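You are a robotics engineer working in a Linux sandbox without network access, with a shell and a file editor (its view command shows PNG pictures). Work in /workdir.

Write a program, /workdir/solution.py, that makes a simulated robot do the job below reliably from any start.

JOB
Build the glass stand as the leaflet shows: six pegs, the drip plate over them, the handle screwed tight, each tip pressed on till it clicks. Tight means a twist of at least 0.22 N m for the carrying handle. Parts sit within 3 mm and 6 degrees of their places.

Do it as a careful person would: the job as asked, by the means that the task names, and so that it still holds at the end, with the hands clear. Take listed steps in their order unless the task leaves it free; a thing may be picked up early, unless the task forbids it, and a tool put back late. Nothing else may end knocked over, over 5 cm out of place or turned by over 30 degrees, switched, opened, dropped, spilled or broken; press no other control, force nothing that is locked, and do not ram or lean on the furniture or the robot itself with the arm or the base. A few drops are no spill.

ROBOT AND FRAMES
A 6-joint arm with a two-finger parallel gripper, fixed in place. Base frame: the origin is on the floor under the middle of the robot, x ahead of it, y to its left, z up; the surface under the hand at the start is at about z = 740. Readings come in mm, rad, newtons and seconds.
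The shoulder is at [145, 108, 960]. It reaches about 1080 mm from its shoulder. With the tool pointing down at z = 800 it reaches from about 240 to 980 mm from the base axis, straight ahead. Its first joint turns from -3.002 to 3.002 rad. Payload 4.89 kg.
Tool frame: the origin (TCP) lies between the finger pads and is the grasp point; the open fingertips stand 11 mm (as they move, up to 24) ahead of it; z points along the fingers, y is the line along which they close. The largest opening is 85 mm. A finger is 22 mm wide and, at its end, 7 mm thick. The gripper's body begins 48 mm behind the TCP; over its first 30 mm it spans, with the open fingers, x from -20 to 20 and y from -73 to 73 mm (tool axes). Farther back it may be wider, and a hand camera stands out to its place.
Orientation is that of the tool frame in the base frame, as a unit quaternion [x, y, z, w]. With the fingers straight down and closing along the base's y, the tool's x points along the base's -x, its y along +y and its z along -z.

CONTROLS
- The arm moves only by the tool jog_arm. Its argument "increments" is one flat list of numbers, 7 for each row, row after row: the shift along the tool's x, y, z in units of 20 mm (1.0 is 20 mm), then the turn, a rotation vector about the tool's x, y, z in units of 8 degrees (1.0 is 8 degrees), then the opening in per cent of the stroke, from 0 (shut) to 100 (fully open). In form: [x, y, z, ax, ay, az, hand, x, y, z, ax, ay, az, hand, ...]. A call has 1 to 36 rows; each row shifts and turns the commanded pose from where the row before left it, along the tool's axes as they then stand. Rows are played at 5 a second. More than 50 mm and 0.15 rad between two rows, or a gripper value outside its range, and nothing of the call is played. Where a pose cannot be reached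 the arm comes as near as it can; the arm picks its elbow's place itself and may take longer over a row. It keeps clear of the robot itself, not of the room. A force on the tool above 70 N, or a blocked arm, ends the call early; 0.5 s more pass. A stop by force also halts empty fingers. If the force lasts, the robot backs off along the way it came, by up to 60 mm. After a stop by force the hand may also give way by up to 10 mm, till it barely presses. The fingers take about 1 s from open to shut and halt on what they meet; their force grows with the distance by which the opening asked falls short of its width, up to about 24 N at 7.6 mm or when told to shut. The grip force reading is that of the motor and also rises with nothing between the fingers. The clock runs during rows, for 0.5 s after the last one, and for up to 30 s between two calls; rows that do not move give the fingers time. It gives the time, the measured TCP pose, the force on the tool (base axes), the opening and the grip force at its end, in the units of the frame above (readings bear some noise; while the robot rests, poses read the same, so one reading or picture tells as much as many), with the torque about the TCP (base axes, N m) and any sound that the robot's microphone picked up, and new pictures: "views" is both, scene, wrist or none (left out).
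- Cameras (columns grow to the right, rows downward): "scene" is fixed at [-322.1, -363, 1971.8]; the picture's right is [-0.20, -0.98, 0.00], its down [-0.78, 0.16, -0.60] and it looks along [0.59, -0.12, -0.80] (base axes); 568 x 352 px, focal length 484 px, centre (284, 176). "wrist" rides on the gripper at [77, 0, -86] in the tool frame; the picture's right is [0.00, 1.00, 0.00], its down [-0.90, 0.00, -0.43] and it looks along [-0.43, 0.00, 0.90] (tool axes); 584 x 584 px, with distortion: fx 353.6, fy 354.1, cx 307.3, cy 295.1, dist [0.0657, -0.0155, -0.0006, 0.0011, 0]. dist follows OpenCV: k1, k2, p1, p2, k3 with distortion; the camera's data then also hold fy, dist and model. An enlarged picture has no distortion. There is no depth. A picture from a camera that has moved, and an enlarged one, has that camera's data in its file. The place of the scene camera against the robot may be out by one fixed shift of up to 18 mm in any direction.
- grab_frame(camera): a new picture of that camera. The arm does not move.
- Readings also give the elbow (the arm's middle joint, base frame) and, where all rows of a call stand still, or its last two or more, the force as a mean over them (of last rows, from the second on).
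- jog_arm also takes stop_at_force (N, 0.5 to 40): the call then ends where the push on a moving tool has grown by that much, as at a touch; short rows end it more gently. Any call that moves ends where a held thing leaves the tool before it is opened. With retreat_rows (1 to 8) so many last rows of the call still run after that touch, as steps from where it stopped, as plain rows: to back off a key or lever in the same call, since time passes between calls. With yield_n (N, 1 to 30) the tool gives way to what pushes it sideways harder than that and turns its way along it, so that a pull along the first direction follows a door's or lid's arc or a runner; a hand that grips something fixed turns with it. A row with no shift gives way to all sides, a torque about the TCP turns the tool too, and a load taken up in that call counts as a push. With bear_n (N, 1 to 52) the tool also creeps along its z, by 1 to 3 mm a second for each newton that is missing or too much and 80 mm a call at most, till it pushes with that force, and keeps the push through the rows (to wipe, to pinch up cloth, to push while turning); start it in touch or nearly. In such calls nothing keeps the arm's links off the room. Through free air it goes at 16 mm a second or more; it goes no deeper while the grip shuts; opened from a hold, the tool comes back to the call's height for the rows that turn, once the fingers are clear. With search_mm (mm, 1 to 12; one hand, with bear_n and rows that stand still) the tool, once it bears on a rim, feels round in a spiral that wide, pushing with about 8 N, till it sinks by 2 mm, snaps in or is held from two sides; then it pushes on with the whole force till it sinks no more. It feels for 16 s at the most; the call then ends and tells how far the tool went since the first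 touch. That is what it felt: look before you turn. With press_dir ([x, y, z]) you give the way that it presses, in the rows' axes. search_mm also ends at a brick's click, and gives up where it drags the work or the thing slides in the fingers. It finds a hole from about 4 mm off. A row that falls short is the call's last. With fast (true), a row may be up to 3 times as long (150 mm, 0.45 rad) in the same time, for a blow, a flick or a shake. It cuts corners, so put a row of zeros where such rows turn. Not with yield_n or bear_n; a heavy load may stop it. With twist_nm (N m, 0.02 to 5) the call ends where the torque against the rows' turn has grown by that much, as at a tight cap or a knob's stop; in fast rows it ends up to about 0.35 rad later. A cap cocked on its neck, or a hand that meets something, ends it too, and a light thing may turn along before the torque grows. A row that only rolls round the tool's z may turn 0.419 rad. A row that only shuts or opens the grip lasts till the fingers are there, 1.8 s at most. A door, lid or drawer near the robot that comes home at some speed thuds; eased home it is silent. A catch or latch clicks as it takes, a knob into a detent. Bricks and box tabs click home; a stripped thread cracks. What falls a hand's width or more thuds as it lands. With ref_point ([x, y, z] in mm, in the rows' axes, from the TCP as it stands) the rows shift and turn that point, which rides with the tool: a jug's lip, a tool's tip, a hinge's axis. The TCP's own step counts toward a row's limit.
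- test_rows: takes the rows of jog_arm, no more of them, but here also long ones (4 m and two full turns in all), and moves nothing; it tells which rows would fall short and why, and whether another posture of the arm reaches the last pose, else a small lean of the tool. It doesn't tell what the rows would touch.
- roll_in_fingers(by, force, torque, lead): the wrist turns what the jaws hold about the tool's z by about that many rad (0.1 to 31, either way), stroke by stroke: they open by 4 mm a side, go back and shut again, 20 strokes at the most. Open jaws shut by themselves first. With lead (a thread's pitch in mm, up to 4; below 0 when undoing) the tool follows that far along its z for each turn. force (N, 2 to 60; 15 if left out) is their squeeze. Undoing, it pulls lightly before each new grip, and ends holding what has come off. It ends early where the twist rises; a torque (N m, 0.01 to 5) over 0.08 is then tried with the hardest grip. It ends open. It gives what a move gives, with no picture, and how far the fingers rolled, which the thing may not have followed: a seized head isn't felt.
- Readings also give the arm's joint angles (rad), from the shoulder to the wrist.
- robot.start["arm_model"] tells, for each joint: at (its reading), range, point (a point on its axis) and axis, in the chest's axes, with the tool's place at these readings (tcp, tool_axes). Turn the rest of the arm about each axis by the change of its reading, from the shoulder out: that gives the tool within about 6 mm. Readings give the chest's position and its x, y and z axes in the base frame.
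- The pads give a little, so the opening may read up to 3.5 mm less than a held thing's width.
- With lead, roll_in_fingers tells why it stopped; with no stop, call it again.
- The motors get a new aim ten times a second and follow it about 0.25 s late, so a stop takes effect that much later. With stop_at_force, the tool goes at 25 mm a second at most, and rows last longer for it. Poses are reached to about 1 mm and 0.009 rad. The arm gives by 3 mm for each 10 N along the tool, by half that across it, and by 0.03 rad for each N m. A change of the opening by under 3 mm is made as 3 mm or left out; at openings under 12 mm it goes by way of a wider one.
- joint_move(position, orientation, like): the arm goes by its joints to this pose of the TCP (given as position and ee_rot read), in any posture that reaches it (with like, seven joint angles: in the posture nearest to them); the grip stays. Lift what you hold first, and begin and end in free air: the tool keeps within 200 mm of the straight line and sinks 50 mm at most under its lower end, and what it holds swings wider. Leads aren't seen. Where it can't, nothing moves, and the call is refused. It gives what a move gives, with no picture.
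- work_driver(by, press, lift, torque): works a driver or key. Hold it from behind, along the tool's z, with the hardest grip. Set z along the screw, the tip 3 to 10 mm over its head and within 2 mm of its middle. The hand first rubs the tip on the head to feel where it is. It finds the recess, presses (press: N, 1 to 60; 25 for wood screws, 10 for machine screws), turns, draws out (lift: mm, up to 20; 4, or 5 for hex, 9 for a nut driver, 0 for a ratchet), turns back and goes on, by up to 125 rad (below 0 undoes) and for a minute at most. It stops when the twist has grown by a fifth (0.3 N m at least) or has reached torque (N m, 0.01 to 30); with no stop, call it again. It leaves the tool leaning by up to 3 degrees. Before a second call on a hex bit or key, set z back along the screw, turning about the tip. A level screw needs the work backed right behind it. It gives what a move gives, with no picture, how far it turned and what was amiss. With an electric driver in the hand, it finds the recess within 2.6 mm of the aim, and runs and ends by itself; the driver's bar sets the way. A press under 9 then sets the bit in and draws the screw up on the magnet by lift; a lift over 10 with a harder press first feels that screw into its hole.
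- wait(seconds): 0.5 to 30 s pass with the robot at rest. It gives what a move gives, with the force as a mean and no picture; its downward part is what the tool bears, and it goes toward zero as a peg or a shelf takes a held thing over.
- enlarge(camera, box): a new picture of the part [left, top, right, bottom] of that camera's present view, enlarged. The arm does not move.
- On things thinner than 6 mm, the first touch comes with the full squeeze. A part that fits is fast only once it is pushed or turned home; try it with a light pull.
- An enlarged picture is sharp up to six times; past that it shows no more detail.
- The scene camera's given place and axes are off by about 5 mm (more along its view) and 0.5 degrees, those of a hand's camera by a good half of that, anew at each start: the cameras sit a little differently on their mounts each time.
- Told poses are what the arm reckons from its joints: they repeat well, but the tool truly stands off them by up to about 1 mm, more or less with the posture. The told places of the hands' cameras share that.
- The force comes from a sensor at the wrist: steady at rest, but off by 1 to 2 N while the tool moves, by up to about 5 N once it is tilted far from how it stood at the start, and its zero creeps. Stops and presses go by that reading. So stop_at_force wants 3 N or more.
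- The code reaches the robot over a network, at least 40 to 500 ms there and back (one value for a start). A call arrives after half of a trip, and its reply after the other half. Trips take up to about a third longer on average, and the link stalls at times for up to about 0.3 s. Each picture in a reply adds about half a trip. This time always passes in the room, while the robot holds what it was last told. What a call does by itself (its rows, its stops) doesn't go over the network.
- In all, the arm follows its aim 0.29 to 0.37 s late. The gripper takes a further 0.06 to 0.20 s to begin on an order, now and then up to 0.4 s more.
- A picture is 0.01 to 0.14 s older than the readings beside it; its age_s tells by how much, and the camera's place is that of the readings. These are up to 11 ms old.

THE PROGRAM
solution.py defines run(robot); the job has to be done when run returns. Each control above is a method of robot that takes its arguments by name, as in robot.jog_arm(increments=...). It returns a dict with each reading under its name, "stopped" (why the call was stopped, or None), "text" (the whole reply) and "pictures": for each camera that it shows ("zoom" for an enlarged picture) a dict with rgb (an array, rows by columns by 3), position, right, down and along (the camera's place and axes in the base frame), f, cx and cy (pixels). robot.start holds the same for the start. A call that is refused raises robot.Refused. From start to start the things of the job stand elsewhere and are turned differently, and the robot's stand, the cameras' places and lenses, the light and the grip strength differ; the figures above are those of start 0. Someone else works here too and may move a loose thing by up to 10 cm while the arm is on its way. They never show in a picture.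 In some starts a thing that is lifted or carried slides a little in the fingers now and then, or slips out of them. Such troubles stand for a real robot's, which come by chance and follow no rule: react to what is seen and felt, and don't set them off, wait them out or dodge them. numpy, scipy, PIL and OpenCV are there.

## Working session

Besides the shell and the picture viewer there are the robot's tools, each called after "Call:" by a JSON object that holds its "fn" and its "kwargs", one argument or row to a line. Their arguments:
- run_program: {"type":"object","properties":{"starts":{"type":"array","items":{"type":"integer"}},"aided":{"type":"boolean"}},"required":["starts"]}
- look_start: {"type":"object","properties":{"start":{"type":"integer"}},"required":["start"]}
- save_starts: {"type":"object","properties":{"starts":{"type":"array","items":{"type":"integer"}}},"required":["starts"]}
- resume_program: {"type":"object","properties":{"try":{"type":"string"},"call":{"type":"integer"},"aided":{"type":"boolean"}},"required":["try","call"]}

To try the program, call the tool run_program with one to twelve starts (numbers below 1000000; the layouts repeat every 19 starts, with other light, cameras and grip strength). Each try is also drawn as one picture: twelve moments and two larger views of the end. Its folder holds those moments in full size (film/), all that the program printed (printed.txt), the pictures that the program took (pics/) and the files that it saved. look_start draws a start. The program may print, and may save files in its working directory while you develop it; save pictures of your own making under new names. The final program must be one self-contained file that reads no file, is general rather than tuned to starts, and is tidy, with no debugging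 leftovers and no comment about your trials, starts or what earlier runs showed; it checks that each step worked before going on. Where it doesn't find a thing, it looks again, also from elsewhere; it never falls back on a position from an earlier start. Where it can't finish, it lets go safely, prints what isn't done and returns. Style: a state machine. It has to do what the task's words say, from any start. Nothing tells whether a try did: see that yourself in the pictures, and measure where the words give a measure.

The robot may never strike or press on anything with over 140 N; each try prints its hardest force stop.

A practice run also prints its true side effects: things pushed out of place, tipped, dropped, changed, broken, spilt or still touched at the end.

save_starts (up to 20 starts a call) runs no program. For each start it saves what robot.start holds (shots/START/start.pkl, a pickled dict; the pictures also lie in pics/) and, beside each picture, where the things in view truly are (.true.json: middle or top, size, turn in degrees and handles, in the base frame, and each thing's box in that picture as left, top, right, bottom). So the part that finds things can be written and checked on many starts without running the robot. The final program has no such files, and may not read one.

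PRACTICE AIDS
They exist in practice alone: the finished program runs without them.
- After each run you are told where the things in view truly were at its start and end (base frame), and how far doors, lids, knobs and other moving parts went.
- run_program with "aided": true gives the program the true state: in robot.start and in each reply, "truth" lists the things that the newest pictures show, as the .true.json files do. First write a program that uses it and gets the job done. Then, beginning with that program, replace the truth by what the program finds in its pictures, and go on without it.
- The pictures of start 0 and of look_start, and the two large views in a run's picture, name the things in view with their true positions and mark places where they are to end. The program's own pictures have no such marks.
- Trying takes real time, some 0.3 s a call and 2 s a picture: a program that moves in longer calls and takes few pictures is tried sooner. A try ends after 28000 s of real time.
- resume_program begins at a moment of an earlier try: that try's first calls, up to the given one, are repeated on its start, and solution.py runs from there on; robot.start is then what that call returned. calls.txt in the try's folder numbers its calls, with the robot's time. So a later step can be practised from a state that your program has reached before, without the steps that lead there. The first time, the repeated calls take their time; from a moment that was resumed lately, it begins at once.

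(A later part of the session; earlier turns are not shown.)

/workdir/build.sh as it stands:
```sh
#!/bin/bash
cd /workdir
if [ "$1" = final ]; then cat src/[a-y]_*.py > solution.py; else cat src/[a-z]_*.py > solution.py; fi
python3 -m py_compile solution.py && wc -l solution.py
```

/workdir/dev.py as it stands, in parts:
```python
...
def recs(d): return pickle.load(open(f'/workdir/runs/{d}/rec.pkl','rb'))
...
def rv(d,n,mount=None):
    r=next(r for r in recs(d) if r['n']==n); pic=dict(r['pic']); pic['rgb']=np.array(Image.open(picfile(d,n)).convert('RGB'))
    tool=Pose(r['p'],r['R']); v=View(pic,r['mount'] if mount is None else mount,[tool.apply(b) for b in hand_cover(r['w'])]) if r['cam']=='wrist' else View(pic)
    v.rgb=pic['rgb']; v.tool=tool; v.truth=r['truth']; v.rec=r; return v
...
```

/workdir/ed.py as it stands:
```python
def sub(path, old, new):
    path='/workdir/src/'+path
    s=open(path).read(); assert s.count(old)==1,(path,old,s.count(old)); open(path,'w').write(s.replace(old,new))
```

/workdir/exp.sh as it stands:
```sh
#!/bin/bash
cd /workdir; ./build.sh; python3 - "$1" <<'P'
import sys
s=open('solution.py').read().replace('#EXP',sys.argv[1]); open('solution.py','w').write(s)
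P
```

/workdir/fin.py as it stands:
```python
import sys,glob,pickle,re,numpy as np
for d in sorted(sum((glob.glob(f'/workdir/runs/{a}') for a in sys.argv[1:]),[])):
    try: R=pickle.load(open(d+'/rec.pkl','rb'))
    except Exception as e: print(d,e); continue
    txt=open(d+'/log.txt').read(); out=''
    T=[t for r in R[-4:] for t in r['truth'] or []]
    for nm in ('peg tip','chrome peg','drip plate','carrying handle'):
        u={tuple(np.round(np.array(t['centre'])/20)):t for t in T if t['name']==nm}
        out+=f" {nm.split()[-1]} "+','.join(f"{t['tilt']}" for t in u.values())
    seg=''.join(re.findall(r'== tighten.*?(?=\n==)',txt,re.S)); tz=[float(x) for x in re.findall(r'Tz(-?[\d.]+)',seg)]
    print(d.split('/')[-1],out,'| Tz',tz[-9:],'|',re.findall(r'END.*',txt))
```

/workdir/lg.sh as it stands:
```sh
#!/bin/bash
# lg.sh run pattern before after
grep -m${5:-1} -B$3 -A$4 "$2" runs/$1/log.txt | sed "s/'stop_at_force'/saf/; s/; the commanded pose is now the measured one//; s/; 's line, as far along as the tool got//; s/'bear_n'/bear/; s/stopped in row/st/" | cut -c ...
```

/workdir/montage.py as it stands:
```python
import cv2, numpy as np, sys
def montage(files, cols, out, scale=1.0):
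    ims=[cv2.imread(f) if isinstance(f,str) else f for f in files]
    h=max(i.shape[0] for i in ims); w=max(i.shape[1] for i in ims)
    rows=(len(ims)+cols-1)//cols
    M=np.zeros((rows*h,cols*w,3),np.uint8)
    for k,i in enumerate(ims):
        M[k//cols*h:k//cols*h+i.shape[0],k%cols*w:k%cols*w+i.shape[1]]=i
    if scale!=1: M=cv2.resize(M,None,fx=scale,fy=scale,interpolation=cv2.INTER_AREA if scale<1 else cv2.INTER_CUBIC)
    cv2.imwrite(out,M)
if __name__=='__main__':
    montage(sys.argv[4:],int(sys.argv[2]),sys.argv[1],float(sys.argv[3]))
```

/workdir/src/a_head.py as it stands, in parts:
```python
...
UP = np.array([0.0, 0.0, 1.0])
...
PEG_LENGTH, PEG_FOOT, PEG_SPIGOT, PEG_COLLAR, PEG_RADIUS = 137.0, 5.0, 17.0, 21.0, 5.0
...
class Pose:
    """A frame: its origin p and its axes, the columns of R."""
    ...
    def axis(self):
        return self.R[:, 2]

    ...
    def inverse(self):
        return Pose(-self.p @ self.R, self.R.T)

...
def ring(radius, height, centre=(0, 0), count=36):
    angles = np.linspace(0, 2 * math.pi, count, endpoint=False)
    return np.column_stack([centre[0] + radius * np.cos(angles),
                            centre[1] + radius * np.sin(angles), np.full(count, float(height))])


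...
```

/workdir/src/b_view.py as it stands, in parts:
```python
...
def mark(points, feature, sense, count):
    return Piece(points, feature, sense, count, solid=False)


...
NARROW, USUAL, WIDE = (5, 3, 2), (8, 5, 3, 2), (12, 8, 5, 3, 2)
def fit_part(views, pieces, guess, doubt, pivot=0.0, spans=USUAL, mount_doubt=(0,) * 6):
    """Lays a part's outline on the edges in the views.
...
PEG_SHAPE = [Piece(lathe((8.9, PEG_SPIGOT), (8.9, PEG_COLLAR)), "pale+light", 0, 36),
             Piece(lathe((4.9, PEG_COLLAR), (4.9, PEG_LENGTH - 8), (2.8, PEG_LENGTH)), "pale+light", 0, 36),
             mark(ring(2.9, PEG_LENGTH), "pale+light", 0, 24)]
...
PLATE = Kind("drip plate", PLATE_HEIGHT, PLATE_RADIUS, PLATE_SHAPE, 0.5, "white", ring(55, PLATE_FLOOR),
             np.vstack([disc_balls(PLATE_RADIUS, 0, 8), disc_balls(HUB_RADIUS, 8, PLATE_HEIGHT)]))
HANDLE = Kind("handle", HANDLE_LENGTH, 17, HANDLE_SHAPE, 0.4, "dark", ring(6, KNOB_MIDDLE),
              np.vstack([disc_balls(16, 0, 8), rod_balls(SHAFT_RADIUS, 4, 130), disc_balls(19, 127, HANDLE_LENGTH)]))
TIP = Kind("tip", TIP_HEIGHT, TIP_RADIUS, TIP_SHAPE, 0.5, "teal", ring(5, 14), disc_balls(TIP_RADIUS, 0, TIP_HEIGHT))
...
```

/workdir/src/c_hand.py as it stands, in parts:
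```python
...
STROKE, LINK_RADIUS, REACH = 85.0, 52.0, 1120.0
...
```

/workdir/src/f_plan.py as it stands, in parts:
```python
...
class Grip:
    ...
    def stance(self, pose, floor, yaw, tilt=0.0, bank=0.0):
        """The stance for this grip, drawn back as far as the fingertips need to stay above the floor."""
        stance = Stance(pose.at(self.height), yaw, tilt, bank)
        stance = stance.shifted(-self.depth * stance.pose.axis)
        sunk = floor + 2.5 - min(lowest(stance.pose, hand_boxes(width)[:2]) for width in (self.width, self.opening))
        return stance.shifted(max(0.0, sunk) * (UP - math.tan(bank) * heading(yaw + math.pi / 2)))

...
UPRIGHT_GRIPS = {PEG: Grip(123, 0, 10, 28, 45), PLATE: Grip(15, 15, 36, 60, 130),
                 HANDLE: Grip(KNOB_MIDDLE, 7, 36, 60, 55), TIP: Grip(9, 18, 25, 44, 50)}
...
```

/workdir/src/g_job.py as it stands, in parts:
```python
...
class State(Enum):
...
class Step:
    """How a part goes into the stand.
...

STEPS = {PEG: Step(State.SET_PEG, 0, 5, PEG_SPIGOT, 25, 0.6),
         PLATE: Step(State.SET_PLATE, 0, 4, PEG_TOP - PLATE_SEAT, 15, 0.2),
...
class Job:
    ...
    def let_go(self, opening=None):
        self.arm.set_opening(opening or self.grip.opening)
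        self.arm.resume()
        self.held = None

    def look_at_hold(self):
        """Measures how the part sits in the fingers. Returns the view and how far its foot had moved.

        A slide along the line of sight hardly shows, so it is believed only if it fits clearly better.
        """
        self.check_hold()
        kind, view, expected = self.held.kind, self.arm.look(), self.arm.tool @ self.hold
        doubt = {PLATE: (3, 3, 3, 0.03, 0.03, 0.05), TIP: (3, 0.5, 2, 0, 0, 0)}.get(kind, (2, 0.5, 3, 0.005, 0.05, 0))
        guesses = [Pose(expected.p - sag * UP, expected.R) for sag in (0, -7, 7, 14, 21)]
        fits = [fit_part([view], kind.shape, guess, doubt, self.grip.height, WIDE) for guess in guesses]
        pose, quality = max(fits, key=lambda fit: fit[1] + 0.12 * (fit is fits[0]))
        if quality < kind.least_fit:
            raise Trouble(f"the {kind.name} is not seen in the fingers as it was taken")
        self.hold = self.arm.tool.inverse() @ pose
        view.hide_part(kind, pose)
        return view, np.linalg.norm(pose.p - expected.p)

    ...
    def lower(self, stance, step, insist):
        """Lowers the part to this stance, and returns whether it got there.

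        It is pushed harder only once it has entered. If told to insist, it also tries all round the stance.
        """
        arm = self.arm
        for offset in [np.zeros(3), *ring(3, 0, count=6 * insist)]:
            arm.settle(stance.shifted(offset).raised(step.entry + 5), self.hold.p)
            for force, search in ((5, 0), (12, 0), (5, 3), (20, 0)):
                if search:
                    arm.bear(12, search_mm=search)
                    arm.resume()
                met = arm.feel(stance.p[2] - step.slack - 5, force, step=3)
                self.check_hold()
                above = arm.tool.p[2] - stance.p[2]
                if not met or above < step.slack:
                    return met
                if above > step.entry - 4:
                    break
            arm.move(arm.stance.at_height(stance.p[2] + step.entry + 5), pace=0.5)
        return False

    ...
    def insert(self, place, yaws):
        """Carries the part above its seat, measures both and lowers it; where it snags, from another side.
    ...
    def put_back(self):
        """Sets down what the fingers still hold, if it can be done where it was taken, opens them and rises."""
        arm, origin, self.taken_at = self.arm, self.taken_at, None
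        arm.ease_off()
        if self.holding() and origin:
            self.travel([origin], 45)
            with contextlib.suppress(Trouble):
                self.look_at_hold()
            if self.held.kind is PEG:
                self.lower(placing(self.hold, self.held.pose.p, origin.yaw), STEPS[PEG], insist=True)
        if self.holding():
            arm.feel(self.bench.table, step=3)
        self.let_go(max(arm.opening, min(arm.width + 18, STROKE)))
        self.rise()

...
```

```bash
cd /workdir; cat > t76.py <<'E'
from dev import *
import dev
from multiprocessing import Pool
body=PEG_SHAPE[:2]
V={'top1':body+[mark(ring(2.9,PEG_LENGTH),'pale+light',1,24)],
   'top0':body+[mark(ring(2.9,PEG_LENGTH),'pale+light',0,24)],
   'both':body+[mark(ring(2.9,PEG_LENGTH),'pale+light',0,16),mark(ring(2.9,PEG_LENGTH),'light',1,17)]}
def one(d):
    out=[]
    for r in recs(d):
        if r['state'] in('set_peg','recover') and r['hold'] and r['hold'][0]=='peg' and abs(r['hold'][1][2]-123)<1.5 and abs(r['hold'][1][0])<1.5 and not (d=='027_start182' and r['n']>200):
            v=rv(d,r['n']); hold=Pose(r['hold'][1],r['hold'][2]); ex=v.tool@hold; res={}
            for name,shape in V.items():
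                F=[]
                for sag,sp in ((0,NARROW),(0,WIDE),(-7,WIDE),(7,WIDE),(14,WIDE),(21,WIDE)):
                    p,q=fit_part([v],shape,Pose(ex.p-sag*UP,ex.R),(2,.5,3,.005,.05,0),123,sp); h=v.tool.inverse()@p
                    F.append((q,*(h.p-hold.p)))
                res[name]=np.array(F)
            out.append((d,r['n'],res))
    return out
if __name__=='__main__':
    with Pool(2) as p: O=sum(p.map(one,[d[5:] for d in sorted(glob.glob('runs/02[0345678]_*'))],chunksize=1),[])
    print(len(O))
    for name in V:
        A=np.array([o[2][name] for o in O])
        for k,sp in enumerate(('N','W')):
            print(name,sp,'q pct',np.percentile(A[:,k,0],[0,1,5,50]),'|dz|',np.percentile(abs(A[:,k,3]),[50,95,99,100]),'|dx|',np.percentile(abs(A[:,k,1]),[50,95,99,100]))
        best0=A[:,:2,0].max(1); far=np.where(np.abs(A[:,2:,3])>3,A[:,2:,0],0).max(1); m=far-best0
        print('  margins',[(O[i][0],O[i][1],round(float(m[i]),2),round(float(best0[i]),2)) for i in np.argsort(-m)[:6]])
        print('  W wrong',[(O[i][0],O[i][1],A[i,0].round(2).tolist(),A[i,1].round(2).tolist()) for i in range(len(O)) if abs(A[i,1,1]-A[i,0,1])>1])
E
time python3 t76.py
```

```text
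383
top1 N q pct [0.52 0.75 0.79 0.97] |dz| [0.77 1.83 2.12 2.26] |dx| [0.81 1.34 1.53 4.83]
top1 W q pct [0.59 0.75 0.79 0.97] |dz| [0.78 1.85 2.19 3.46] |dx| [0.81 1.33 1.62 5.34]
  margins [('026_start166', 52, 0.4, 0.59), ('028_start191', 91, 0.19, 0.73), ('028_start192', 186, 0.02, 0.89), ('026_start178', 64, -0.03, 0.8), ('027_start184', 80, -0.03, 0.82), ('028_start192', 202, -0.05, 0.87)]
  W wrong [('028_start182', 98, [1.0, 0.24, 0.05, -0.72], [0.75, -5.34, -0.26, -0.26])]
top0 N q pct [0.67 0.85 0.92 0.97] |dz| [0.7  1.8  2.05 2.16] |dx| [0.83 1.34 1.53 4.76]
top0 W q pct [0.65 0.81 0.92 0.97] |dz| [0.71 1.83 2.09 4.17] |dx| [0.84 1.37 1.62 5.34]
  margins [('026_start166', 52, 0.32, 0.67), ('028_start191', 91, 0.0, 0.76), ('024_start152', 51, -0.07, 0.95), ('020_start116', 92, -0.07, 0.87), ('028_start192', 84, -0.08, 0.98), ('027_start189', 64, -0.09, 0.9)]
  W wrong [('028_start182', 98, [1.0, 0.18, 0.05, -0.44], [0.75, -5.34, -0.26, -0.28]), ('028_start191', 91, [0.76, -4.76, -0.11, 0.58], [0.74, -3.18, -0.06, -2.09]), ('028_start192', 186, [0.79, -0.04, 0.63, 1.12], [0.95, -1.14, 0.69, 4.17])]
both N q pct [0.53 0.8  0.84 0.97] |dz| [0.38 1.13 1.73 2.6 ] |dx| [0.92 1.46 1.64 4.5 ]
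both W q pct [0.51 0.8  0.84 0.97] |dz| [0.38 1.16 2.07 3.99] |dx| [0.92 1.46 1.65 4.03]
  margins [('026_start166', 52, 0.46, 0.53), ('028_start192', 186, 0.01, 0.9), ('020_start118', 53, 0.0, 1.0), ('028_start191', 91, -0.05, 0.72), ('023_start124', 62, -0.09, 0.84), ('027_start184', 80, -0.09, 0.88)]
  W wrong [('028_start192', 186, [0.79, -0.0, 0.62, 0.93], [0.9, -1.08, 0.69, 3.99])]
real	1m49.931s
user	3m35.305s
sys	0m0.683s
```

```bash
cd /workdir; cat > /tmp/e3.py <<'E'
import sys
sys.path.insert(0,'/workdir')
from ed import sub
sub('g_job.py','''        guesses = [Pose(expected.p - sag * UP, expected.R) for sag in (0, -7, 7, 14, 21)]
        fits = [fit_part([view], kind.shape, guess, doubt, self.grip.height, WIDE) for guess in guesses]
        pose, quality = max(fits, key=lambda fit: fit[1] + 0.12 * (fit is fits[0]))
''','''        fits = [(*fit_part([view], kind.shape, Pose(expected.p - sag * UP, expected.R), doubt, self.grip.height, spans),
                 sag) for sag, spans in ((0, NARROW), (0, WIDE), (-7, WIDE), (7, WIDE), (14, WIDE), (21, WIDE))]
        pose, quality, _ = max(fits, key=lambda fit: fit[1] - 0.12 * bool(fit[2]))
''')
sub('g_job.py','''        It is pushed harder only once it has entered. If told to insist, it also tries all round the stance.
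        """
        arm = self.arm
''','''        It is pushed harder only once it has entered; the plate then still has to find the stud.
        If told to insist, it also tries all round the stance.
        """
        arm = self.arm
        pushes = [(5, 0), (10, 0)] + [(5, 3), (20, 0)] * (self.held.kind is PLATE)
''')
sub('g_job.py','for force, search in ((5, 0), (12, 0), (5, 3), (20, 0)):','for force, search in pushes:')
sub('g_job.py','Step(State.SET_PEG, 0, 5, PEG_SPIGOT','Step(State.SET_PEG, 0, 7.5, PEG_SPIGOT')
sub('g_job.py','''            with contextlib.suppress(Trouble):
                self.look_at_hold()
''','')
E
python3 /tmp/e3.py; ./build.sh; awk 'length>120' src/[a-y]*.py; sed -n '/    def look_at_hold/,/    def ways_to_take/p; /    def put_back/,/# The states/p' src/g_job.py
```

```text
1753 solution.py
    def look_at_hold(self):
        """Measures how the part sits in the fingers. Returns the view and how far its foot had moved.

        A slide along the line of sight hardly shows, so it is believed only if it fits clearly better.
        """
        self.check_hold()
        kind, view, expected = self.held.kind, self.arm.look(), self.arm.tool @ self.hold
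        doubt = {PLATE: (3, 3, 3, 0.03, 0.03, 0.05), TIP: (3, 0.5, 2, 0, 0, 0)}.get(kind, (2, 0.5, 3, 0.005, 0.05, 0))
        fits = [(*fit_part([view], kind.shape, Pose(expected.p - sag * UP, expected.R), doubt, self.grip.height, spans),
                 sag) for sag, spans in ((0, NARROW), (0, WIDE), (-7, WIDE), (7, WIDE), (14, WIDE), (21, WIDE))]
        pose, quality, _ = max(fits, key=lambda fit: fit[1] - 0.12 * bool(fit[2]))
        if quality < kind.least_fit:
            raise Trouble(f"the {kind.name} is not seen in the fingers as it was taken")
        self.hold = self.arm.tool.inverse() @ pose
        view.hide_part(kind, pose)
        return view, np.linalg.norm(pose.p - expected.p)

    def bring(self, options, hover):
        """Carries the part to hover above the best of some (foot, yaw, drawback), and measures it there.

        Returns the chosen foot, the yaw and the last view.
        """
        for _ in range(3):
            stances = [(placing(self.hold, foot, yaw), drawback) for foot, yaw, drawback in options]
            chosen = self.travel(self.planner.rank(stances, self.grip.opening, self.arm.stance.yaw, hover), hover)
            foot = chosen.pose.apply(self.hold.p)
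            view, slide = self.look_at_hold()
            if slide < 5:
                break
        return foot, chosen.yaw, view

    def lower(self, stance, step, insist):
        """Lowers the part to this stance, and returns whether it got there.

        It is pushed harder only once it has entered; the plate then still has to find the stud.
        If told to insist, it also tries all round the stance.
        """
        arm = self.arm
        pushes = [(5, 0), (10, 0)] + [(5, 3), (20, 0)] * (self.held.kind is PLATE)
        for offset in [np.zeros(3), *ring(3, 0, count=6 * insist)]:
            arm.settle(stance.shifted(offset).raised(step.entry + 5), self.hold.p)
            for force, search in pushes:
                if search:
                    arm.bear(12, search_mm=search)
                    arm.resume()
                met = arm.feel(stance.p[2] - step.slack - 5, force, step=3)
                self.check_hold()
                above = arm.tool.p[2] - stance.p[2]
                if not met or above < step.slack:
                    return met
                if above > step.entry - 4:
                    break
            arm.move(arm.stance.at_height(stance.p[2] + step.entry + 5), pace=0.5)
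        return False

    def plate_yaw(self):
        """A yaw at which the held plate's holes are over the pegs."""
        return self.bench.base.yaw - (Stance(UP, 0).pose @ self.hold).yaw

    def insert(self, place, yaws):
        """Carries the part above its seat, measures both and lowers it; where it snags, from another side.

        yaws are the (yaw, drawback) pairs to choose from. Returns the stance that it was lowered to.
        """
        bench, kind = self.bench, self.held.kind
        step = STEPS[kind]
        for attempt in range(4):
            expected = bench.seat(kind, place).at(step.rest)
            _, yaw, view = self.bring([(expected, *choice) for choice in yaws], step.entry + step.hover)
            if kind is PLATE:
                yaw += wrap(self.plate_yaw() - yaw, SIXTH)
            elif not bench.follow_stand([view], error=0.5):
                raise Trouble("the stand is no longer where it was")
            foot = bench.seat(kind, place).at(step.rest)
            stance = placing(self.hold, foot, yaw)
            if apart(foot, expected) < 5 and self.lower(stance, step, insist=attempt > 0):
                bench.fitted[kind].add(place)
                return stance
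            yaws = [(other, drawback + 10 * (abs(other - yaw) < 0.6)) for other, drawback in yaws]
        raise Trouble(f"the {kind.name} did not go down to its seat")

    def ways_to_take(self, thing):
    def put_back(self):
        """Sets down what the fingers still hold, if it can be done where it was taken, opens them and rises."""
        arm, origin, self.taken_at = self.arm, self.taken_at, None
        arm.ease_off()
        if self.holding() and origin:
            self.travel([origin], 45)
            if self.held.kind is PEG:
                self.lower(placing(self.hold, self.held.pose.p, origin.yaw), STEPS[PEG], insist=True)
        if self.holding():
            arm.feel(self.bench.table, step=3)
        self.let_go(max(arm.opening, min(arm.width + 18, STROKE)))
        self.rise()

    # The states.
```

```bash
cd /workdir; cat > t77.py <<'E'
from dev import *
import dev,re
from multiprocessing import Pool
K={k.name:k for k in (PLATE,HANDLE,TIP)}
def one(d):
    out=[]
    for r in recs(d):
        if r['state'].startswith('set_') and r['hold'] and r['hold'][0] in K:
            kind=K[r['hold'][0]]; v=rv(d,r['n']); hold=Pose(r['hold'][1],r['hold'][2]); ex=v.tool@hold; F=[]
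            doubt = {PLATE: (3, 3, 3, 0.03, 0.03, 0.05), TIP: (3, 0.5, 2, 0, 0, 0)}.get(kind, (2, 0.5, 3, 0.005, 0.05, 0))
            h0=UPRIGHT_GRIPS[kind].height if abs(hold.axis[0])<.5 else float(-hold.p@hold.axis)
            for sag,sp in ((0,NARROW),(0,WIDE),(-7,WIDE),(7,WIDE),(14,WIDE),(21,WIDE)):
                p,q=fit_part([v],kind.shape,Pose(ex.p-sag*UP,ex.R),doubt,h0,sp)
                F.append((q,*(p.p-ex.p)))
            out.append((d,r['n'],kind.name,r['state'],np.array(F)))
    return out
if __name__=='__main__':
    with Pool(2) as p: O=sum(p.map(one,[d[5:] for d in sorted(glob.glob('runs/02[03567]_*'))],chunksize=1),[])
    pickle.dump(O,open('/tmp/t77.pkl','wb'))
    for name in K:
        S=[o for o in O if o[2]==name]; print(name,len(S))
        for d,n,_,st,F in S:
            k=np.argmax(F[:,0]-0.12*(np.arange(6)>1))
            if np.linalg.norm(F[k,1:]-F[1,1:])>1.2 or F[k,0]<K[name].least_fit+0.06: print('  ',d,n,st,'k',k,'q',F[:,0],'chosen',F[k,1:].round(1),'wide',F[1,1:].round(1))
        m=sorted(((round(float(np.where(np.linalg.norm(F[2:,1:]-F[1,1:],axis=1)>3,F[2:,0],0).max()-F[:2,0].max()),2),d,n) for d,n,_,st,F in S),reverse=True); print('  margins',m[:6])
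E
time python3 t77.py
```

```text
drip plate 53
  margins [(-0.26, '026_start173', 151), (-0.44, '027_start184', 161), (-0.47, '023_start132', 163), (-0.48, '023_start130', 167), (-0.5, '023_start126', 157), (-0.52, '023_start124', 151)]
handle 114
   020_start115 203 set_down k 0 q [0.75 0.75 0.79 0.43 0.5  0.57] chosen [-1.5  2.1  0.9] wide [ 0.2 -0.7  2. ]
   020_start116 176 set_down k 0 q [0.78 0.7  0.71 0.75 0.34 0.36] chosen [-3.5 -0.   1.2] wide [-2.7  0.   3.6]
   020_start117 182 set_down k 0 q [0.74 0.64 0.58 0.5  0.35 0.3 ] chosen [-3.1  5.2  1.3] wide [-0.7 -0.2  2.7]
   020_start118 188 set_down k 0 q [0.71 0.53 0.33 0.27 0.27 0.27] chosen [-8.3  0.1  2.2] wide [-4.3  0.2  3.6]
   023_start130 196 set_down k 0 q [0.73 0.72 0.66 0.27 0.37 0.38] chosen [-1.1  2.3  0.6] wide [-1.2  2.1  3.6]
   025_start155 183 set_down k 0 q [0.56 0.53 0.63 0.5  0.41 0.41] chosen [ 1.7 -3.  -0.7] wide [ 0.5 -0.2  0.1]
   025_start159 194 set_handle k 5 q [0.27 0.68 0.52 0.69 0.81 0.82] chosen [ -0.8  -2.2 -19.7] wide [-2.4 -3.  -7.1]
   025_start159 196 set_handle k 4 q [0.61 0.61 0.57 0.82 0.82 0.82] chosen [  4.8   1.9 -17.9] wide [ 0.5 -0.1 -1.3]
   025_start164 204 set_down k 0 q [0.7  0.67 0.7  0.44 0.48 0.57] chosen [-0.2  0.5  2.3] wide [ 0.1 -1.3  3.4]
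   026_start166 210 set_down k 0 q [0.76 0.7  0.67 0.44 0.4  0.31] chosen [-4.   5.6  2.8] wide [-2.3  2.4  4. ]
  margins [(0.21, '025_start159', 196), (0.14, '025_start159', 194), (0.08, '025_start157', 183), (0.08, '023_start124', 181), (0.07, '025_start155', 183), (0.04, '025_start162', 184)]
tip 312
  margins [(0.06, '025_start159', 363), (0.05, '026_start171', 295), (0.02, '026_start180', 282), (0.02, '020_start114', 311), (0.01, '026_start172', 305), (0.01, '020_start116', 340)]
real	0m43.505s
user	1m23.404s
sys	0m0.905s
```

```bash
cd /workdir; cat > /tmp/e4.py <<'E'
import sys
sys.path.insert(0,'/workdir')
from ed import sub
sub('g_job.py','''        fits = [(*fit_part([view], kind.shape, Pose(expected.p - sag * UP, expected.R), doubt, self.grip.height, spans),
                 sag) for sag, spans in ((0, NARROW), (0, WIDE), (-7, WIDE), (7, WIDE), (14, WIDE), (21, WIDE))]
        pose, quality, _ = max(fits, key=lambda fit: fit[1] - 0.12 * bool(fit[2]))
''','''
        def best_fit(guesses):
            return max((fit_part([view], kind.shape, Pose(expected.p - sag * UP, expected.R), doubt, self.grip.height,
                                 spans) for sag, spans in guesses), key=lambda fit: fit[1])

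        stayed, slid = best_fit([(0, NARROW), (0, WIDE)]), best_fit((sag, WIDE) for sag in (-7, 7, 14, 21))
        pose, quality = slid if slid[1] > stayed[1] + 0.1 else stayed
''')
E
python3 /tmp/e4.py; ./exp.sh "$(cat /tmp/exp1.py)"; awk 'length>120' src/[a-y]*.py
```

```text
1757 solution.py
```

Call:
{"fn": "run_program", "kwargs": {
  "starts": [182,166,159]
}}

```text
start 182: the program ran to its end; ended at 1026 s after 568 calls; force stops 0; side effects: none; picture: runs/029_start182/film.png
truly, at the start (base frame, mm): chrome peg middle [469.0, -518.0, 813.0], turned -135.0 degrees; chrome peg middle [433.0, -554.0, 813.0], turned -135.0 degrees; chrome peg middle [398.0, -589.0, 813.0], turned -135.0 degrees; chrome peg middle [504.0, -554.0, 813.0], turned -135.0 degrees; chrome peg middle [469.0, -589.0, 813.0], turned -135.0 degrees; chrome peg middle [433.0, -624.0, 813.0], turned -135.0 degrees; drip plate middle [862.0, -133.0, 752.0], turned 64.0 degrees; carrying handle middle [537.0, -212.0, 758.0], turned -5.0 degrees; peg tip middle [413.0, -333.0, 750.0], turned 123.0 degrees; peg tip middle [550.0, -530.0, 750.0], turned -89.0 degrees; peg tip middle [592.0, -639.0, 750.0], turned -51.0 degrees; peg tip middle [410.0, -251.0, 750.0], turned 53.0 degrees; peg tip middle [689.0, -484.0, 750.0], turned 32.0 degrees; peg tip middle [530.0, -715.0, 750.0], turned -57.0 degrees
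truly, at the end (base frame, mm): chrome peg middle [663.0, -295.0, 813.0], turned -91.0 degrees; chrome peg middle [687.0, -382.0, 813.0], turned -135.0 degrees; chrome peg middle [623.0, -446.0, 813.0], turned -135.0 degrees; chrome peg middle [577.0, -272.0, 813.0], turned -135.0 degrees; chrome peg middle [513.0, -336.0, 813.0], turned -135.0 degrees; chrome peg middle [536.0, -423.0, 813.0], turned -135.0 degrees; drip plate middle [600.0, -359.0, 778.0], turned -15.0 degrees; carrying handle middle [600.0, -359.0, 865.0], turned 57.0 degrees; peg tip middle [663.0, -295.0, 878.0], turned -131.0 degrees; peg tip middle [623.0, -446.0, 878.0], turned 166.0 degrees; peg tip middle [576.0, -272.0, 878.0], turned -128.0 degrees; peg tip middle [536.0, -423.0, 878.0], turned -126.0 degrees; peg tip middle [687.0, -382.0, 878.0], turned -42.0 degrees; peg tip middle [513.0, -336.0, 878.0], turned -41.0 degrees
set_peg: test
set_peg: test
set_tip: test
The glass stand is built.

start 166: the program ran to its end; ended at 938 s after 540 calls; force stops 0; side effects: none; picture: runs/029_start166/film.png
truly, at the start (base frame, mm): chrome peg middle [434.0, -553.0, 813.0], turned -135.0 degrees; chrome peg middle [398.0, -589.0, 813.0], turned -135.0 degrees; chrome peg middle [363.0, -624.0, 813.0], turned -135.0 degrees; chrome peg middle [469.0, -589.0, 813.0], turned -135.0 degrees; chrome peg middle [434.0, -624.0, 813.0], turned -135.0 degrees; chrome peg middle [398.0, -660.0, 813.0], turned -135.0 degrees; drip plate middle [783.0, -129.0, 752.0], turned -50.0 degrees; carrying handle middle [696.0, -282.0, 758.0], turned 107.0 degrees; peg tip middle [233.0, -513.0, 750.0], turned 150.0 degrees; peg tip middle [317.0, -471.0, 750.0], turned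 40.0 degrees; peg tip middle [303.0, -364.0, 750.0], turned -167.0 degrees; peg tip middle [548.0, -595.0, 750.0], turned 168.0 degrees; peg tip middle [394.0, -276.0, 750.0], turned 105.0 degrees; peg tip middle [282.0, -418.0, 750.0], turned -72.0 degrees; glass stand base middle [564.0, -394.0, 771.0], turned -135.0 degrees
truly, at the end (base frame, mm): chrome peg middle [628.0, -331.0, 813.0], turned -91.0 degrees; chrome peg middle [652.0, -418.0, 813.0], turned -90.0 degrees; chrome peg middle [588.0, -482.0, 813.0], turned -135.0 degrees; chrome peg middle [541.0, -307.0, 813.0], turned -135.0 degrees; chrome peg middle [478.0, -371.0, 813.0], turned -127.0 degrees; chrome peg middle [501.0, -458.0, 813.0], turned -142.0 degrees; drip plate middle [565.0, -394.0, 778.0], turned -75.0 degrees; carrying handle middle [564.0, -394.0, 865.0], turned -101.0 degrees; peg tip middle [478.0, -371.0, 878.0], turned 165.0 degrees; peg tip middle [628.0, -331.0, 878.0], turned 146.0 degrees; peg tip middle [501.0, -458.0, 878.0], turned 14.0 degrees; peg tip middle [652.0, -418.0, 878.0], turned 97.0 degrees; peg tip middle [588.0, -482.0, 878.0], turned 25.0 degrees; peg tip middle [541.0, -307.0, 878.0], turned -146.0 degrees
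set_peg: test
set_peg: test
set_tip: test
The glass stand is built.

start 159: the program ran to its end; ended at 993 s after 567 calls; force stops 0; side effects: none; picture: runs/029_start159/film.png
truly, at the start (base frame, mm): chrome peg middle [363.0, -624.0, 813.0], turned -135.0 degrees; chrome peg middle [327.0, -660.0, 813.0], turned -135.0 degrees; chrome peg middle [433.0, -624.0, 813.0], turned -135.0 degrees; chrome peg middle [363.0, -695.0, 813.0], turned -135.0 degrees; drip plate middle [760.0, -218.0, 752.0], turned -48.0 degrees; carrying handle middle [410.0, -246.0, 752.0], turned 50.0 degrees; peg tip middle [253.0, -410.0, 750.0], turned -162.0 degrees; peg tip middle [139.0, -576.0, 750.0], turned 31.0 degrees; peg tip middle [171.0, -716.0, 750.0], turned 53.0 degrees; peg tip middle [370.0, -378.0, 750.0], turned 179.0 degrees; peg tip middle [315.0, -404.0, 750.0], turned 54.0 degrees; peg tip middle [461.0, -575.0, 750.0], turned -7.0 degrees; glass stand base middle [529.0, -430.0, 771.0], turned -135.0 degrees
truly, at the end (base frame, mm): chrome peg middle [595.0, -366.0, 813.0], turned -91.0 degrees; chrome peg middle [617.0, -453.0, 813.0], turned -136.0 degrees; chrome peg middle [553.0, -516.0, 813.0], turned -136.0 degrees; chrome peg middle [508.0, -341.0, 813.0], turned -136.0 degrees; chrome peg middle [444.0, -404.0, 813.0], turned -135.0 degrees; chrome peg middle [466.0, -492.0, 813.0], turned -136.0 degrees; drip plate middle [531.0, -429.0, 778.0], turned -76.0 degrees; carrying handle middle [530.0, -429.0, 865.0], turned 118.0 degrees; peg tip middle [466.0, -492.0, 878.0], turned 19.0 degrees; peg tip middle [508.0, -341.0, 878.0], turned -45.0 degrees; peg tip middle [444.0, -404.0, 878.0], turned 67.0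 degrees; peg tip middle [553.0, -516.0, 878.0], turned 93.0 degrees; peg tip middle [595.0, -366.0, 878.0], turned 158.0 degrees; peg tip middle [617.0, -453.0, 878.0], turned -113.0 degrees
set_peg: test
set_peg: test
fetch: there is no clear way
set_tip: test
The glass stand is built.
```

```bash
cd /workdir; ls runs | tail -4; W=220 ./lg.sh 029_start159 'no clear way' 8 6; grep -n "no clear way\|TEST" runs/02[567]_*/log.txt | cut -c1-220 | head -20; python3 fin.py '029_*' '027_*' | cut -c1-260
```

```text
028_start192
029_start159
029_start166
029_start182
  fit handle q0.68 d[-0.87  4.83 -2.97] tool[46.16 -0.88 46.23] ax[-832.05    3.83] 
  fit handle q0.68 d[-0.65  2.3   6.34] tool[48.58 -0.66 50.98] ax[-819.46   -0.76] 
  fit handle q0.38 d[-0.16  0.28  0.81] tool[57.72 -0.18 59.79] ax[-824.62   -2.71] 
  fit handle q0.38 d[-0.3   0.25  0.67] tool[63.57 -0.33 63.89] ax[-821.13   -2.03] 
  #266 [446.4] 4r g0  p[478.3, -223.9, 817.4] F[-0.4, -0.7, -1.1] Tz0.03 w13.7 j6 0.956 
  #267 [447.8] 11r g0 {saf: 4} p[478.4, -224.1, 813.1] F[-0.2, -1.0, -0.1] Tz0.01 w13.7 j6 0.956 st 4: touch
  #268 [449.5] 2r g71  p[478.4, -224.1, 813.0] F[-0.3, -1.0, -0.1] Tz-0.01 w60.9 j6 0.956 
== fetch #268 [449.5] handle[ 478. -239.  815.]
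!! TROUBLE fetch there is no clear way
== recover #268 [449.5] 
  #269 [451.2] 2r g93  p[478.4, -224.1, 813.0] F[-0.4, -1.2, -0.1] Tz-0.01 w79.6 j6 0.956 
  #271 [454.2] 11r g93  p[478.9, -223.6, 1100.2] F[-0.3, -1.1, -0.7] Tz-0.04 w79.6 j6 0.958 
== survey #271 [454.2] 
  #273 [455.3] 2r g93  p[478.9, -223.6, 1100.1] F[-0.3, -0.9, -0.7] Tz-0.04 w79.6 j6 0.958 
  #274 [463.2] 36r g100  p[628.2, -167.7, 1099.7] F[-0.2, -0.7, 0.2] Tz0.01 w85.3 j6 -1.831 
runs/025_start161/log.txt:204:!! TROUBLE recover there is no clear way
runs/026_start178/log.txt:225:!! TROUBLE fetch there is no clear way
runs/027_start189/log.txt:197:  #180 TEST would fall short: row 3, 4, 5, 6 (row 3: the arm would meet the robot's body; short by 116.0 mm and 0.244 rad; no clear posture reaches the last pose from here; it does with the 
runs/027_start189/log.txt:198:  #181 TEST would fall short: row 2, 3, 4, 5, 6 (row 2: the arm would meet the robot's body; short by 4.0 mm and 0.017 rad; no clear posture reaches the last pose from here; it does with the
runs/027_start189/log.txt:199:  #182 TEST would fall short: row 3, 4, 5, 6 (row 3: the arm would meet the robot's body; short by 53.0 mm and 0.122 rad; no clear posture reaches the last pose from here; it does with the t
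runs/027_start189/log.txt:200:  #183 TEST would fall short: row 2, 3, 4, 5, 6 (row 2: the arm would meet the robot's body; short by 9.0 mm and 0.017 rad; no clear posture reaches the last pose from here; it does with the
runs/027_start189/log.txt:201:  #184 TEST would fall short: row 4, 5, 6, 7 (row 4: the arm would meet the robot's body; short by 39.0 mm and 0.07 rad; no clear posture reaches the last pose from here; it does with the to
runs/027_start189/log.txt:202:  #185 TEST would fall short: row 4, 5, 6, 7 (row 4: the arm would meet the robot's body; short by 59.0 mm and 0.105 rad; no clear posture reaches the last pose from here; it does with the t
runs/027_start189/log.txt:251:  #238 TEST would fall short: row 3, 4, 5, 6 (row 3: the arm would meet the robot's body; short by 114.0 mm and 0.244 rad; no clear posture reaches the last pose from here; it does with the 
runs/027_start189/log.txt:252:  #239 TEST would fall short: row 2, 3, 4, 5, 6 (row 2: the arm would meet the robot's body; short by 4.0 mm and 0.017 rad; no clear posture reaches the last pose from here; it does with the
runs/027_start189/log.txt:253:  #240 TEST would fall short: row 3, 4, 5, 6 (row 3: the arm would meet the robot's body; short by 53.0 mm and 0.122 rad; no clear posture reaches the last pose from here; it does with the t
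runs/027_start189/log.txt:254:  #241 TEST would fall short: row 2, 3, 4, 5, 6 (row 2: the arm would meet the robot's body; short by 9.0 mm and 0.017 rad; no clear posture reaches the last pose from here; it does with the
runs/027_start189/log.txt:255:  #242 TEST would fall short: row 4, 5, 6, 7 (row 4: the arm would meet the robot's body; short by 37.0 mm and 0.07 rad; no clear posture reaches the last pose from here; it does with the to
runs/027_start189/log.txt:256:  #243 TEST would fall short: row 4, 5, 6, 7 (row 4: the arm would meet the robot's body; short by 59.0 mm and 0.105 rad; no clear posture reaches the last pose from here; it does with the t
027_start181  tip  peg  plate  handle  | Tz [0.36, 0.44, -0.01, -0.01, 0.0, 0.0, 0.0, 0.0, 0.01] | ['END troubles 0 calls 371 clock 830.4 cpu 22']
027_start182  tip  peg  plate  handle  | Tz [] | ['END troubles 20 calls 952 clock 1978.5 cpu 410']
027_start183  tip  peg  plate  handle  | Tz [-0.29, 0.35, 0.41, 0.53, 0.0, -0.01, 0.0, 0.01, 0.0] | ['END troubles 0 calls 369 clock 722.9 cpu 22']
027_start184  tip  peg  plate  handle  | Tz [0.32, 0.4, 0.42, 0.02, 0.0, -0.01, -0.01, 0.0, 0.02] | ['END troubles 0 calls 373 clock 923.6 cpu 21']
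027_start185  tip  peg  plate  handle  | Tz [0.21, 0.26, 0.35, 0.4, 0.0, -0.01, 0.01, 0.0, 0.0] | ['END troubles 0 calls 379 clock 788.5 cpu 22']
027_start186  tip  peg  plate  handle  | Tz [-0.19, 0.43, 0.01, -0.01, -0.01, -0.01, -0.01, -0.01, 0.02] | ['END troubles 0 calls 369 clock 764.5 cpu 23']
027_start187  tip  peg  plate  handle  | Tz [0.3, 0.34, 0.4, -0.01, -0.01, -0.01, 0.0, -0.01, 0.01] | ['END troubles 0 calls 386 clock 761.3 cpu 23']
027_start188  tip  peg  plate  handle  | Tz [0.36, 0.47, 0.02, 0.01, 0.01, 0.01, 0.0, 0.0, 0.02] | ['END troubles 0 calls 375 clock 763.7 cpu 22']
027_start189  tip  peg  plate  handle  | Tz [0.27, 0.36, 0.39, 0.35, 0.0, -0.01, -0.01, -0.02, -0.02] | ['END troubles 0 calls 447 clock 864.0 cpu 53']
027_start190  tip  peg  plate  handle  | Tz [0.25, 0.32, 0.35, 0.27, -0.01, -0.04, -0.02, -0.03, -0.01] | ['END troubles 0 calls 374 clock 732.4 cpu 22']
027_start191  tip  peg  plate  handle  | Tz [0.44, 0.53, -0.04, -0.01, -0.02, -0.02, -0.02, -0.01, 0.0] | ['END troubles 1 calls 409 clock 751.5 cpu 26']
027_start192  tip  peg  plate  handle  | Tz [] | ['END troubles 21 calls 41 clock 45.8 cpu 0']
029_start159  tip  peg  plate  handle  | Tz [0.33, 0.42, 0.51, -0.01, -0.02, -0.01, -0.01, -0.02, 0.01] | ['END troubles 4 calls 567 clock 993.2 cpu 36']
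029_start166  tip  peg  plate  handle  | Tz [0.0, -0.02, -0.24, 0.48, 0.0, -0.01, 0.0, -0.01, 0.0] | ['END troubles 3 calls 540 clock 937.6 cpu 33']
029_start182  tip  peg  plate  handle  | Tz [0.34, 0.38, 0.43, 0.55, 0.03, -0.02, -0.01, -0.01, 0.0] | ['END troubles 3 calls 568 clock 1026.4 cpu 33']
```

```bash
cd /workdir; python3 - <<'E'
from ed import sub
sub('g_job.py','self.let_go(max(arm.opening, min(arm.width + 18, STROKE)))','self.let_go(arm.opening or min(arm.width + 18, STROKE))')
E
grep -n "^==\|fitted" runs/027_start189/log.txt | cut -c1-330 | sed -n 14,32p; sed -n 186,206p runs/027_start189/log.txt | cut -c1-330
```

```text
136:== set_peg #119 [210.5] 
149:== fetch #127 [225.8] peg[ 292. -695.  813.]
158:== set_peg #135 [237.7] 
171:== survey #143 [252.6] 
203:  fitted {'peg': [0, 1, 2, 3, 4, 5], 'drip plate': [], 'handle': [], 'tip': []} loose [('drip plate', 722, -213, 751, 0), ('handle', 551, -151, 759, 91), ('tip', 165, -741, 750, 0), ('tip', 431, -734, 750, 0), ('tip', 401, -777, 750, 0), ('tip', 423, -252, 750, 0), ('tip', 151, -659, 750, 0), ('tip', 69, -522, 750, 0)] missi
204:== fetch #185 [319.5] drip plate[ 722. -213.  751.]
212:== set_plate #192 [340.9] 
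225:== survey #201 [365.4] 
257:  fitted {'peg': [0, 1, 2, 3, 4, 5], 'drip plate': [0], 'handle': [], 'tip': []} loose [('handle', 551, -151, 759, 91), ('tip', 165, -741, 750, 0), ('tip', 431, -734, 750, 0), ('tip', 69, -522, 750, 0), ('tip', 423, -252, 750, 0), ('tip', 401, -777, 750, 0), ('tip', 150, -659, 750, 0)] missing [] base [ 458.16 -429.49  739.2
258:== fetch #243 [427.9] handle[ 551. -151.  759.]
266:== set_down #250 [451.1] 
277:== fetch #257 [466.5] handle[ 618. -149.  815.]
286:== set_handle #265 [479.9] 
298:== tighten #272 [495.1] 
337:== survey #311 [622.4] 
347:  fitted {'peg': [0, 1, 2, 3, 4, 5], 'drip plate': [0], 'handle': [0], 'tip': []} loose [('tip', 402, -777, 750, 0), ('tip', 165, -741, 750, 0), ('tip', 431, -734, 750, 0), ('tip', 151, -659, 750, 0), ('tip', 69, -522, 750, 0), ('tip', 423, -252, 750, 0)] missing [] base [ 457.98 -429.82  739.26]  cpu 0.9
348:== fetch #324 [639.9] tip[ 423. -252.  750.]
357:== set_tip #332 [654.2] 
373:== fetch #343 [674.1] tip[ 431. -734.  750.]
  #165 [291.7] 14r g100  p[610.7, -377.2, 1098.8] F[-0.6, -0.1, -0.4] Tz0.0 w85.3 j6 1.321 
  #166 pic
  #168 [295.7] 14r g100  p[703.7, -144.9, 1098.9] F[-0.2, -0.1, -0.2] Tz0.02 w85.3 j6 1.347 
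  #169 pic
  #171 [309.4] 36r g100  p[464.8, 16.1, 1099.1] F[0.3, 0.5, 0.0] Tz0.01 w85.3 j6 -1.815 
  #172 [311.6] 7r g100  p[456.9, 21.5, 1099.1] F[-0.3, 0.2, -0.4] Tz0.01 w85.3 j6 -1.909 
  #173 pic
  #175 [315.5] 14r g100  p[401.2, -220.3, 1099.4] F[-0.2, 0.7, -0.1] Tz0.0 w85.3 j6 -1.977 
  #176 pic
  #178 [319.5] 15r g100  p[206.2, -409.3, 1099.4] F[0.0, 0.1, -0.1] Tz0.0 w85.3 j6 -2.009 
  #179 pic
  #180 TEST would fall short: row 3, 4, 5, 6 (row 3: the arm would meet the robot's body; short by 116.0 mm and 0.244 rad; no clear posture reaches the last pose from here; it does with the tool turned by [0.035, 0.262, 0.0] rad about the base axes)
  #181 TEST would fall short: row 2, 3, 4, 5, 6 (row 2: the arm would meet the robot's body; short by 4.0 mm and 0.017 rad; no clear posture reaches the last pose from here; it does with the tool turned by [0.419, 0.314, 0.0] rad about the base axes)
  #182 TEST would fall short: row 3, 4, 5, 6 (row 3: the arm would meet the robot's body; short by 53.0 mm and 0.122 rad; no clear posture reaches the last pose from here; it does with the tool turned by [0.035, 0.262, 0.0] rad about the base axes)
  #183 TEST would fall short: row 2, 3, 4, 5, 6 (row 2: the arm would meet the robot's body; short by 9.0 mm and 0.017 rad; no clear posture reaches the last pose from here; it does with the tool turned by [-0.524, 0.07, 0.0] rad about the base axes)
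  #184 TEST would fall short: row 4, 5, 6, 7 (row 4: the arm would meet the robot's body; short by 39.0 mm and 0.07 rad; no clear posture reaches the last pose from here; it does with the tool turned by [-0.157, 0.209, 0.0] rad about the base axes)
  #185 TEST would fall short: row 4, 5, 6, 7 (row 4: the arm would meet the robot's body; short by 59.0 mm and 0.105 rad; no clear posture reaches the last pose from here; it does with the tool turned by [0.209, 0.157, 0.0] rad about the base axes)
  fitted {'peg': [0, 1, 2, 3, 4, 5], 'drip plate': [], 'handle': [], 'tip': []} loose [('drip plate', 722, -213, 751, 0), ('handle', 551, -151, 759, 91), ('tip', 165, -741, 750, 0), ('tip', 431, -734, 750, 0), ('tip', 401, -777, 750, 0), ('tip', 423, -252, 750, 0), ('tip', 151, -659, 750, 0), ('tip', 69, -522, 750, 0)] missing [
== fetch #185 [319.5] drip plate[ 722. -213.  751.]
  #187 [328.8] 2r g100  p[206.3, -409.3, 1099.4] F[0.3, -0.2, -0.3] Tz0.0 w85.3 j6 -2.009 
  #188 [334.4] 24r g71  p[721.7, -213.6, 898.6] F[-0.4, -0.3, -0.1] Tz0.0 w60.1 j6 -0.979 
```

```bash
cd /workdir; ./build.sh; grep -c "#EXP" solution.py; cp -r src old/src_2215; cp /tmp/exp1.py exp1.py
```

```text
1757 solution.py
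1
```

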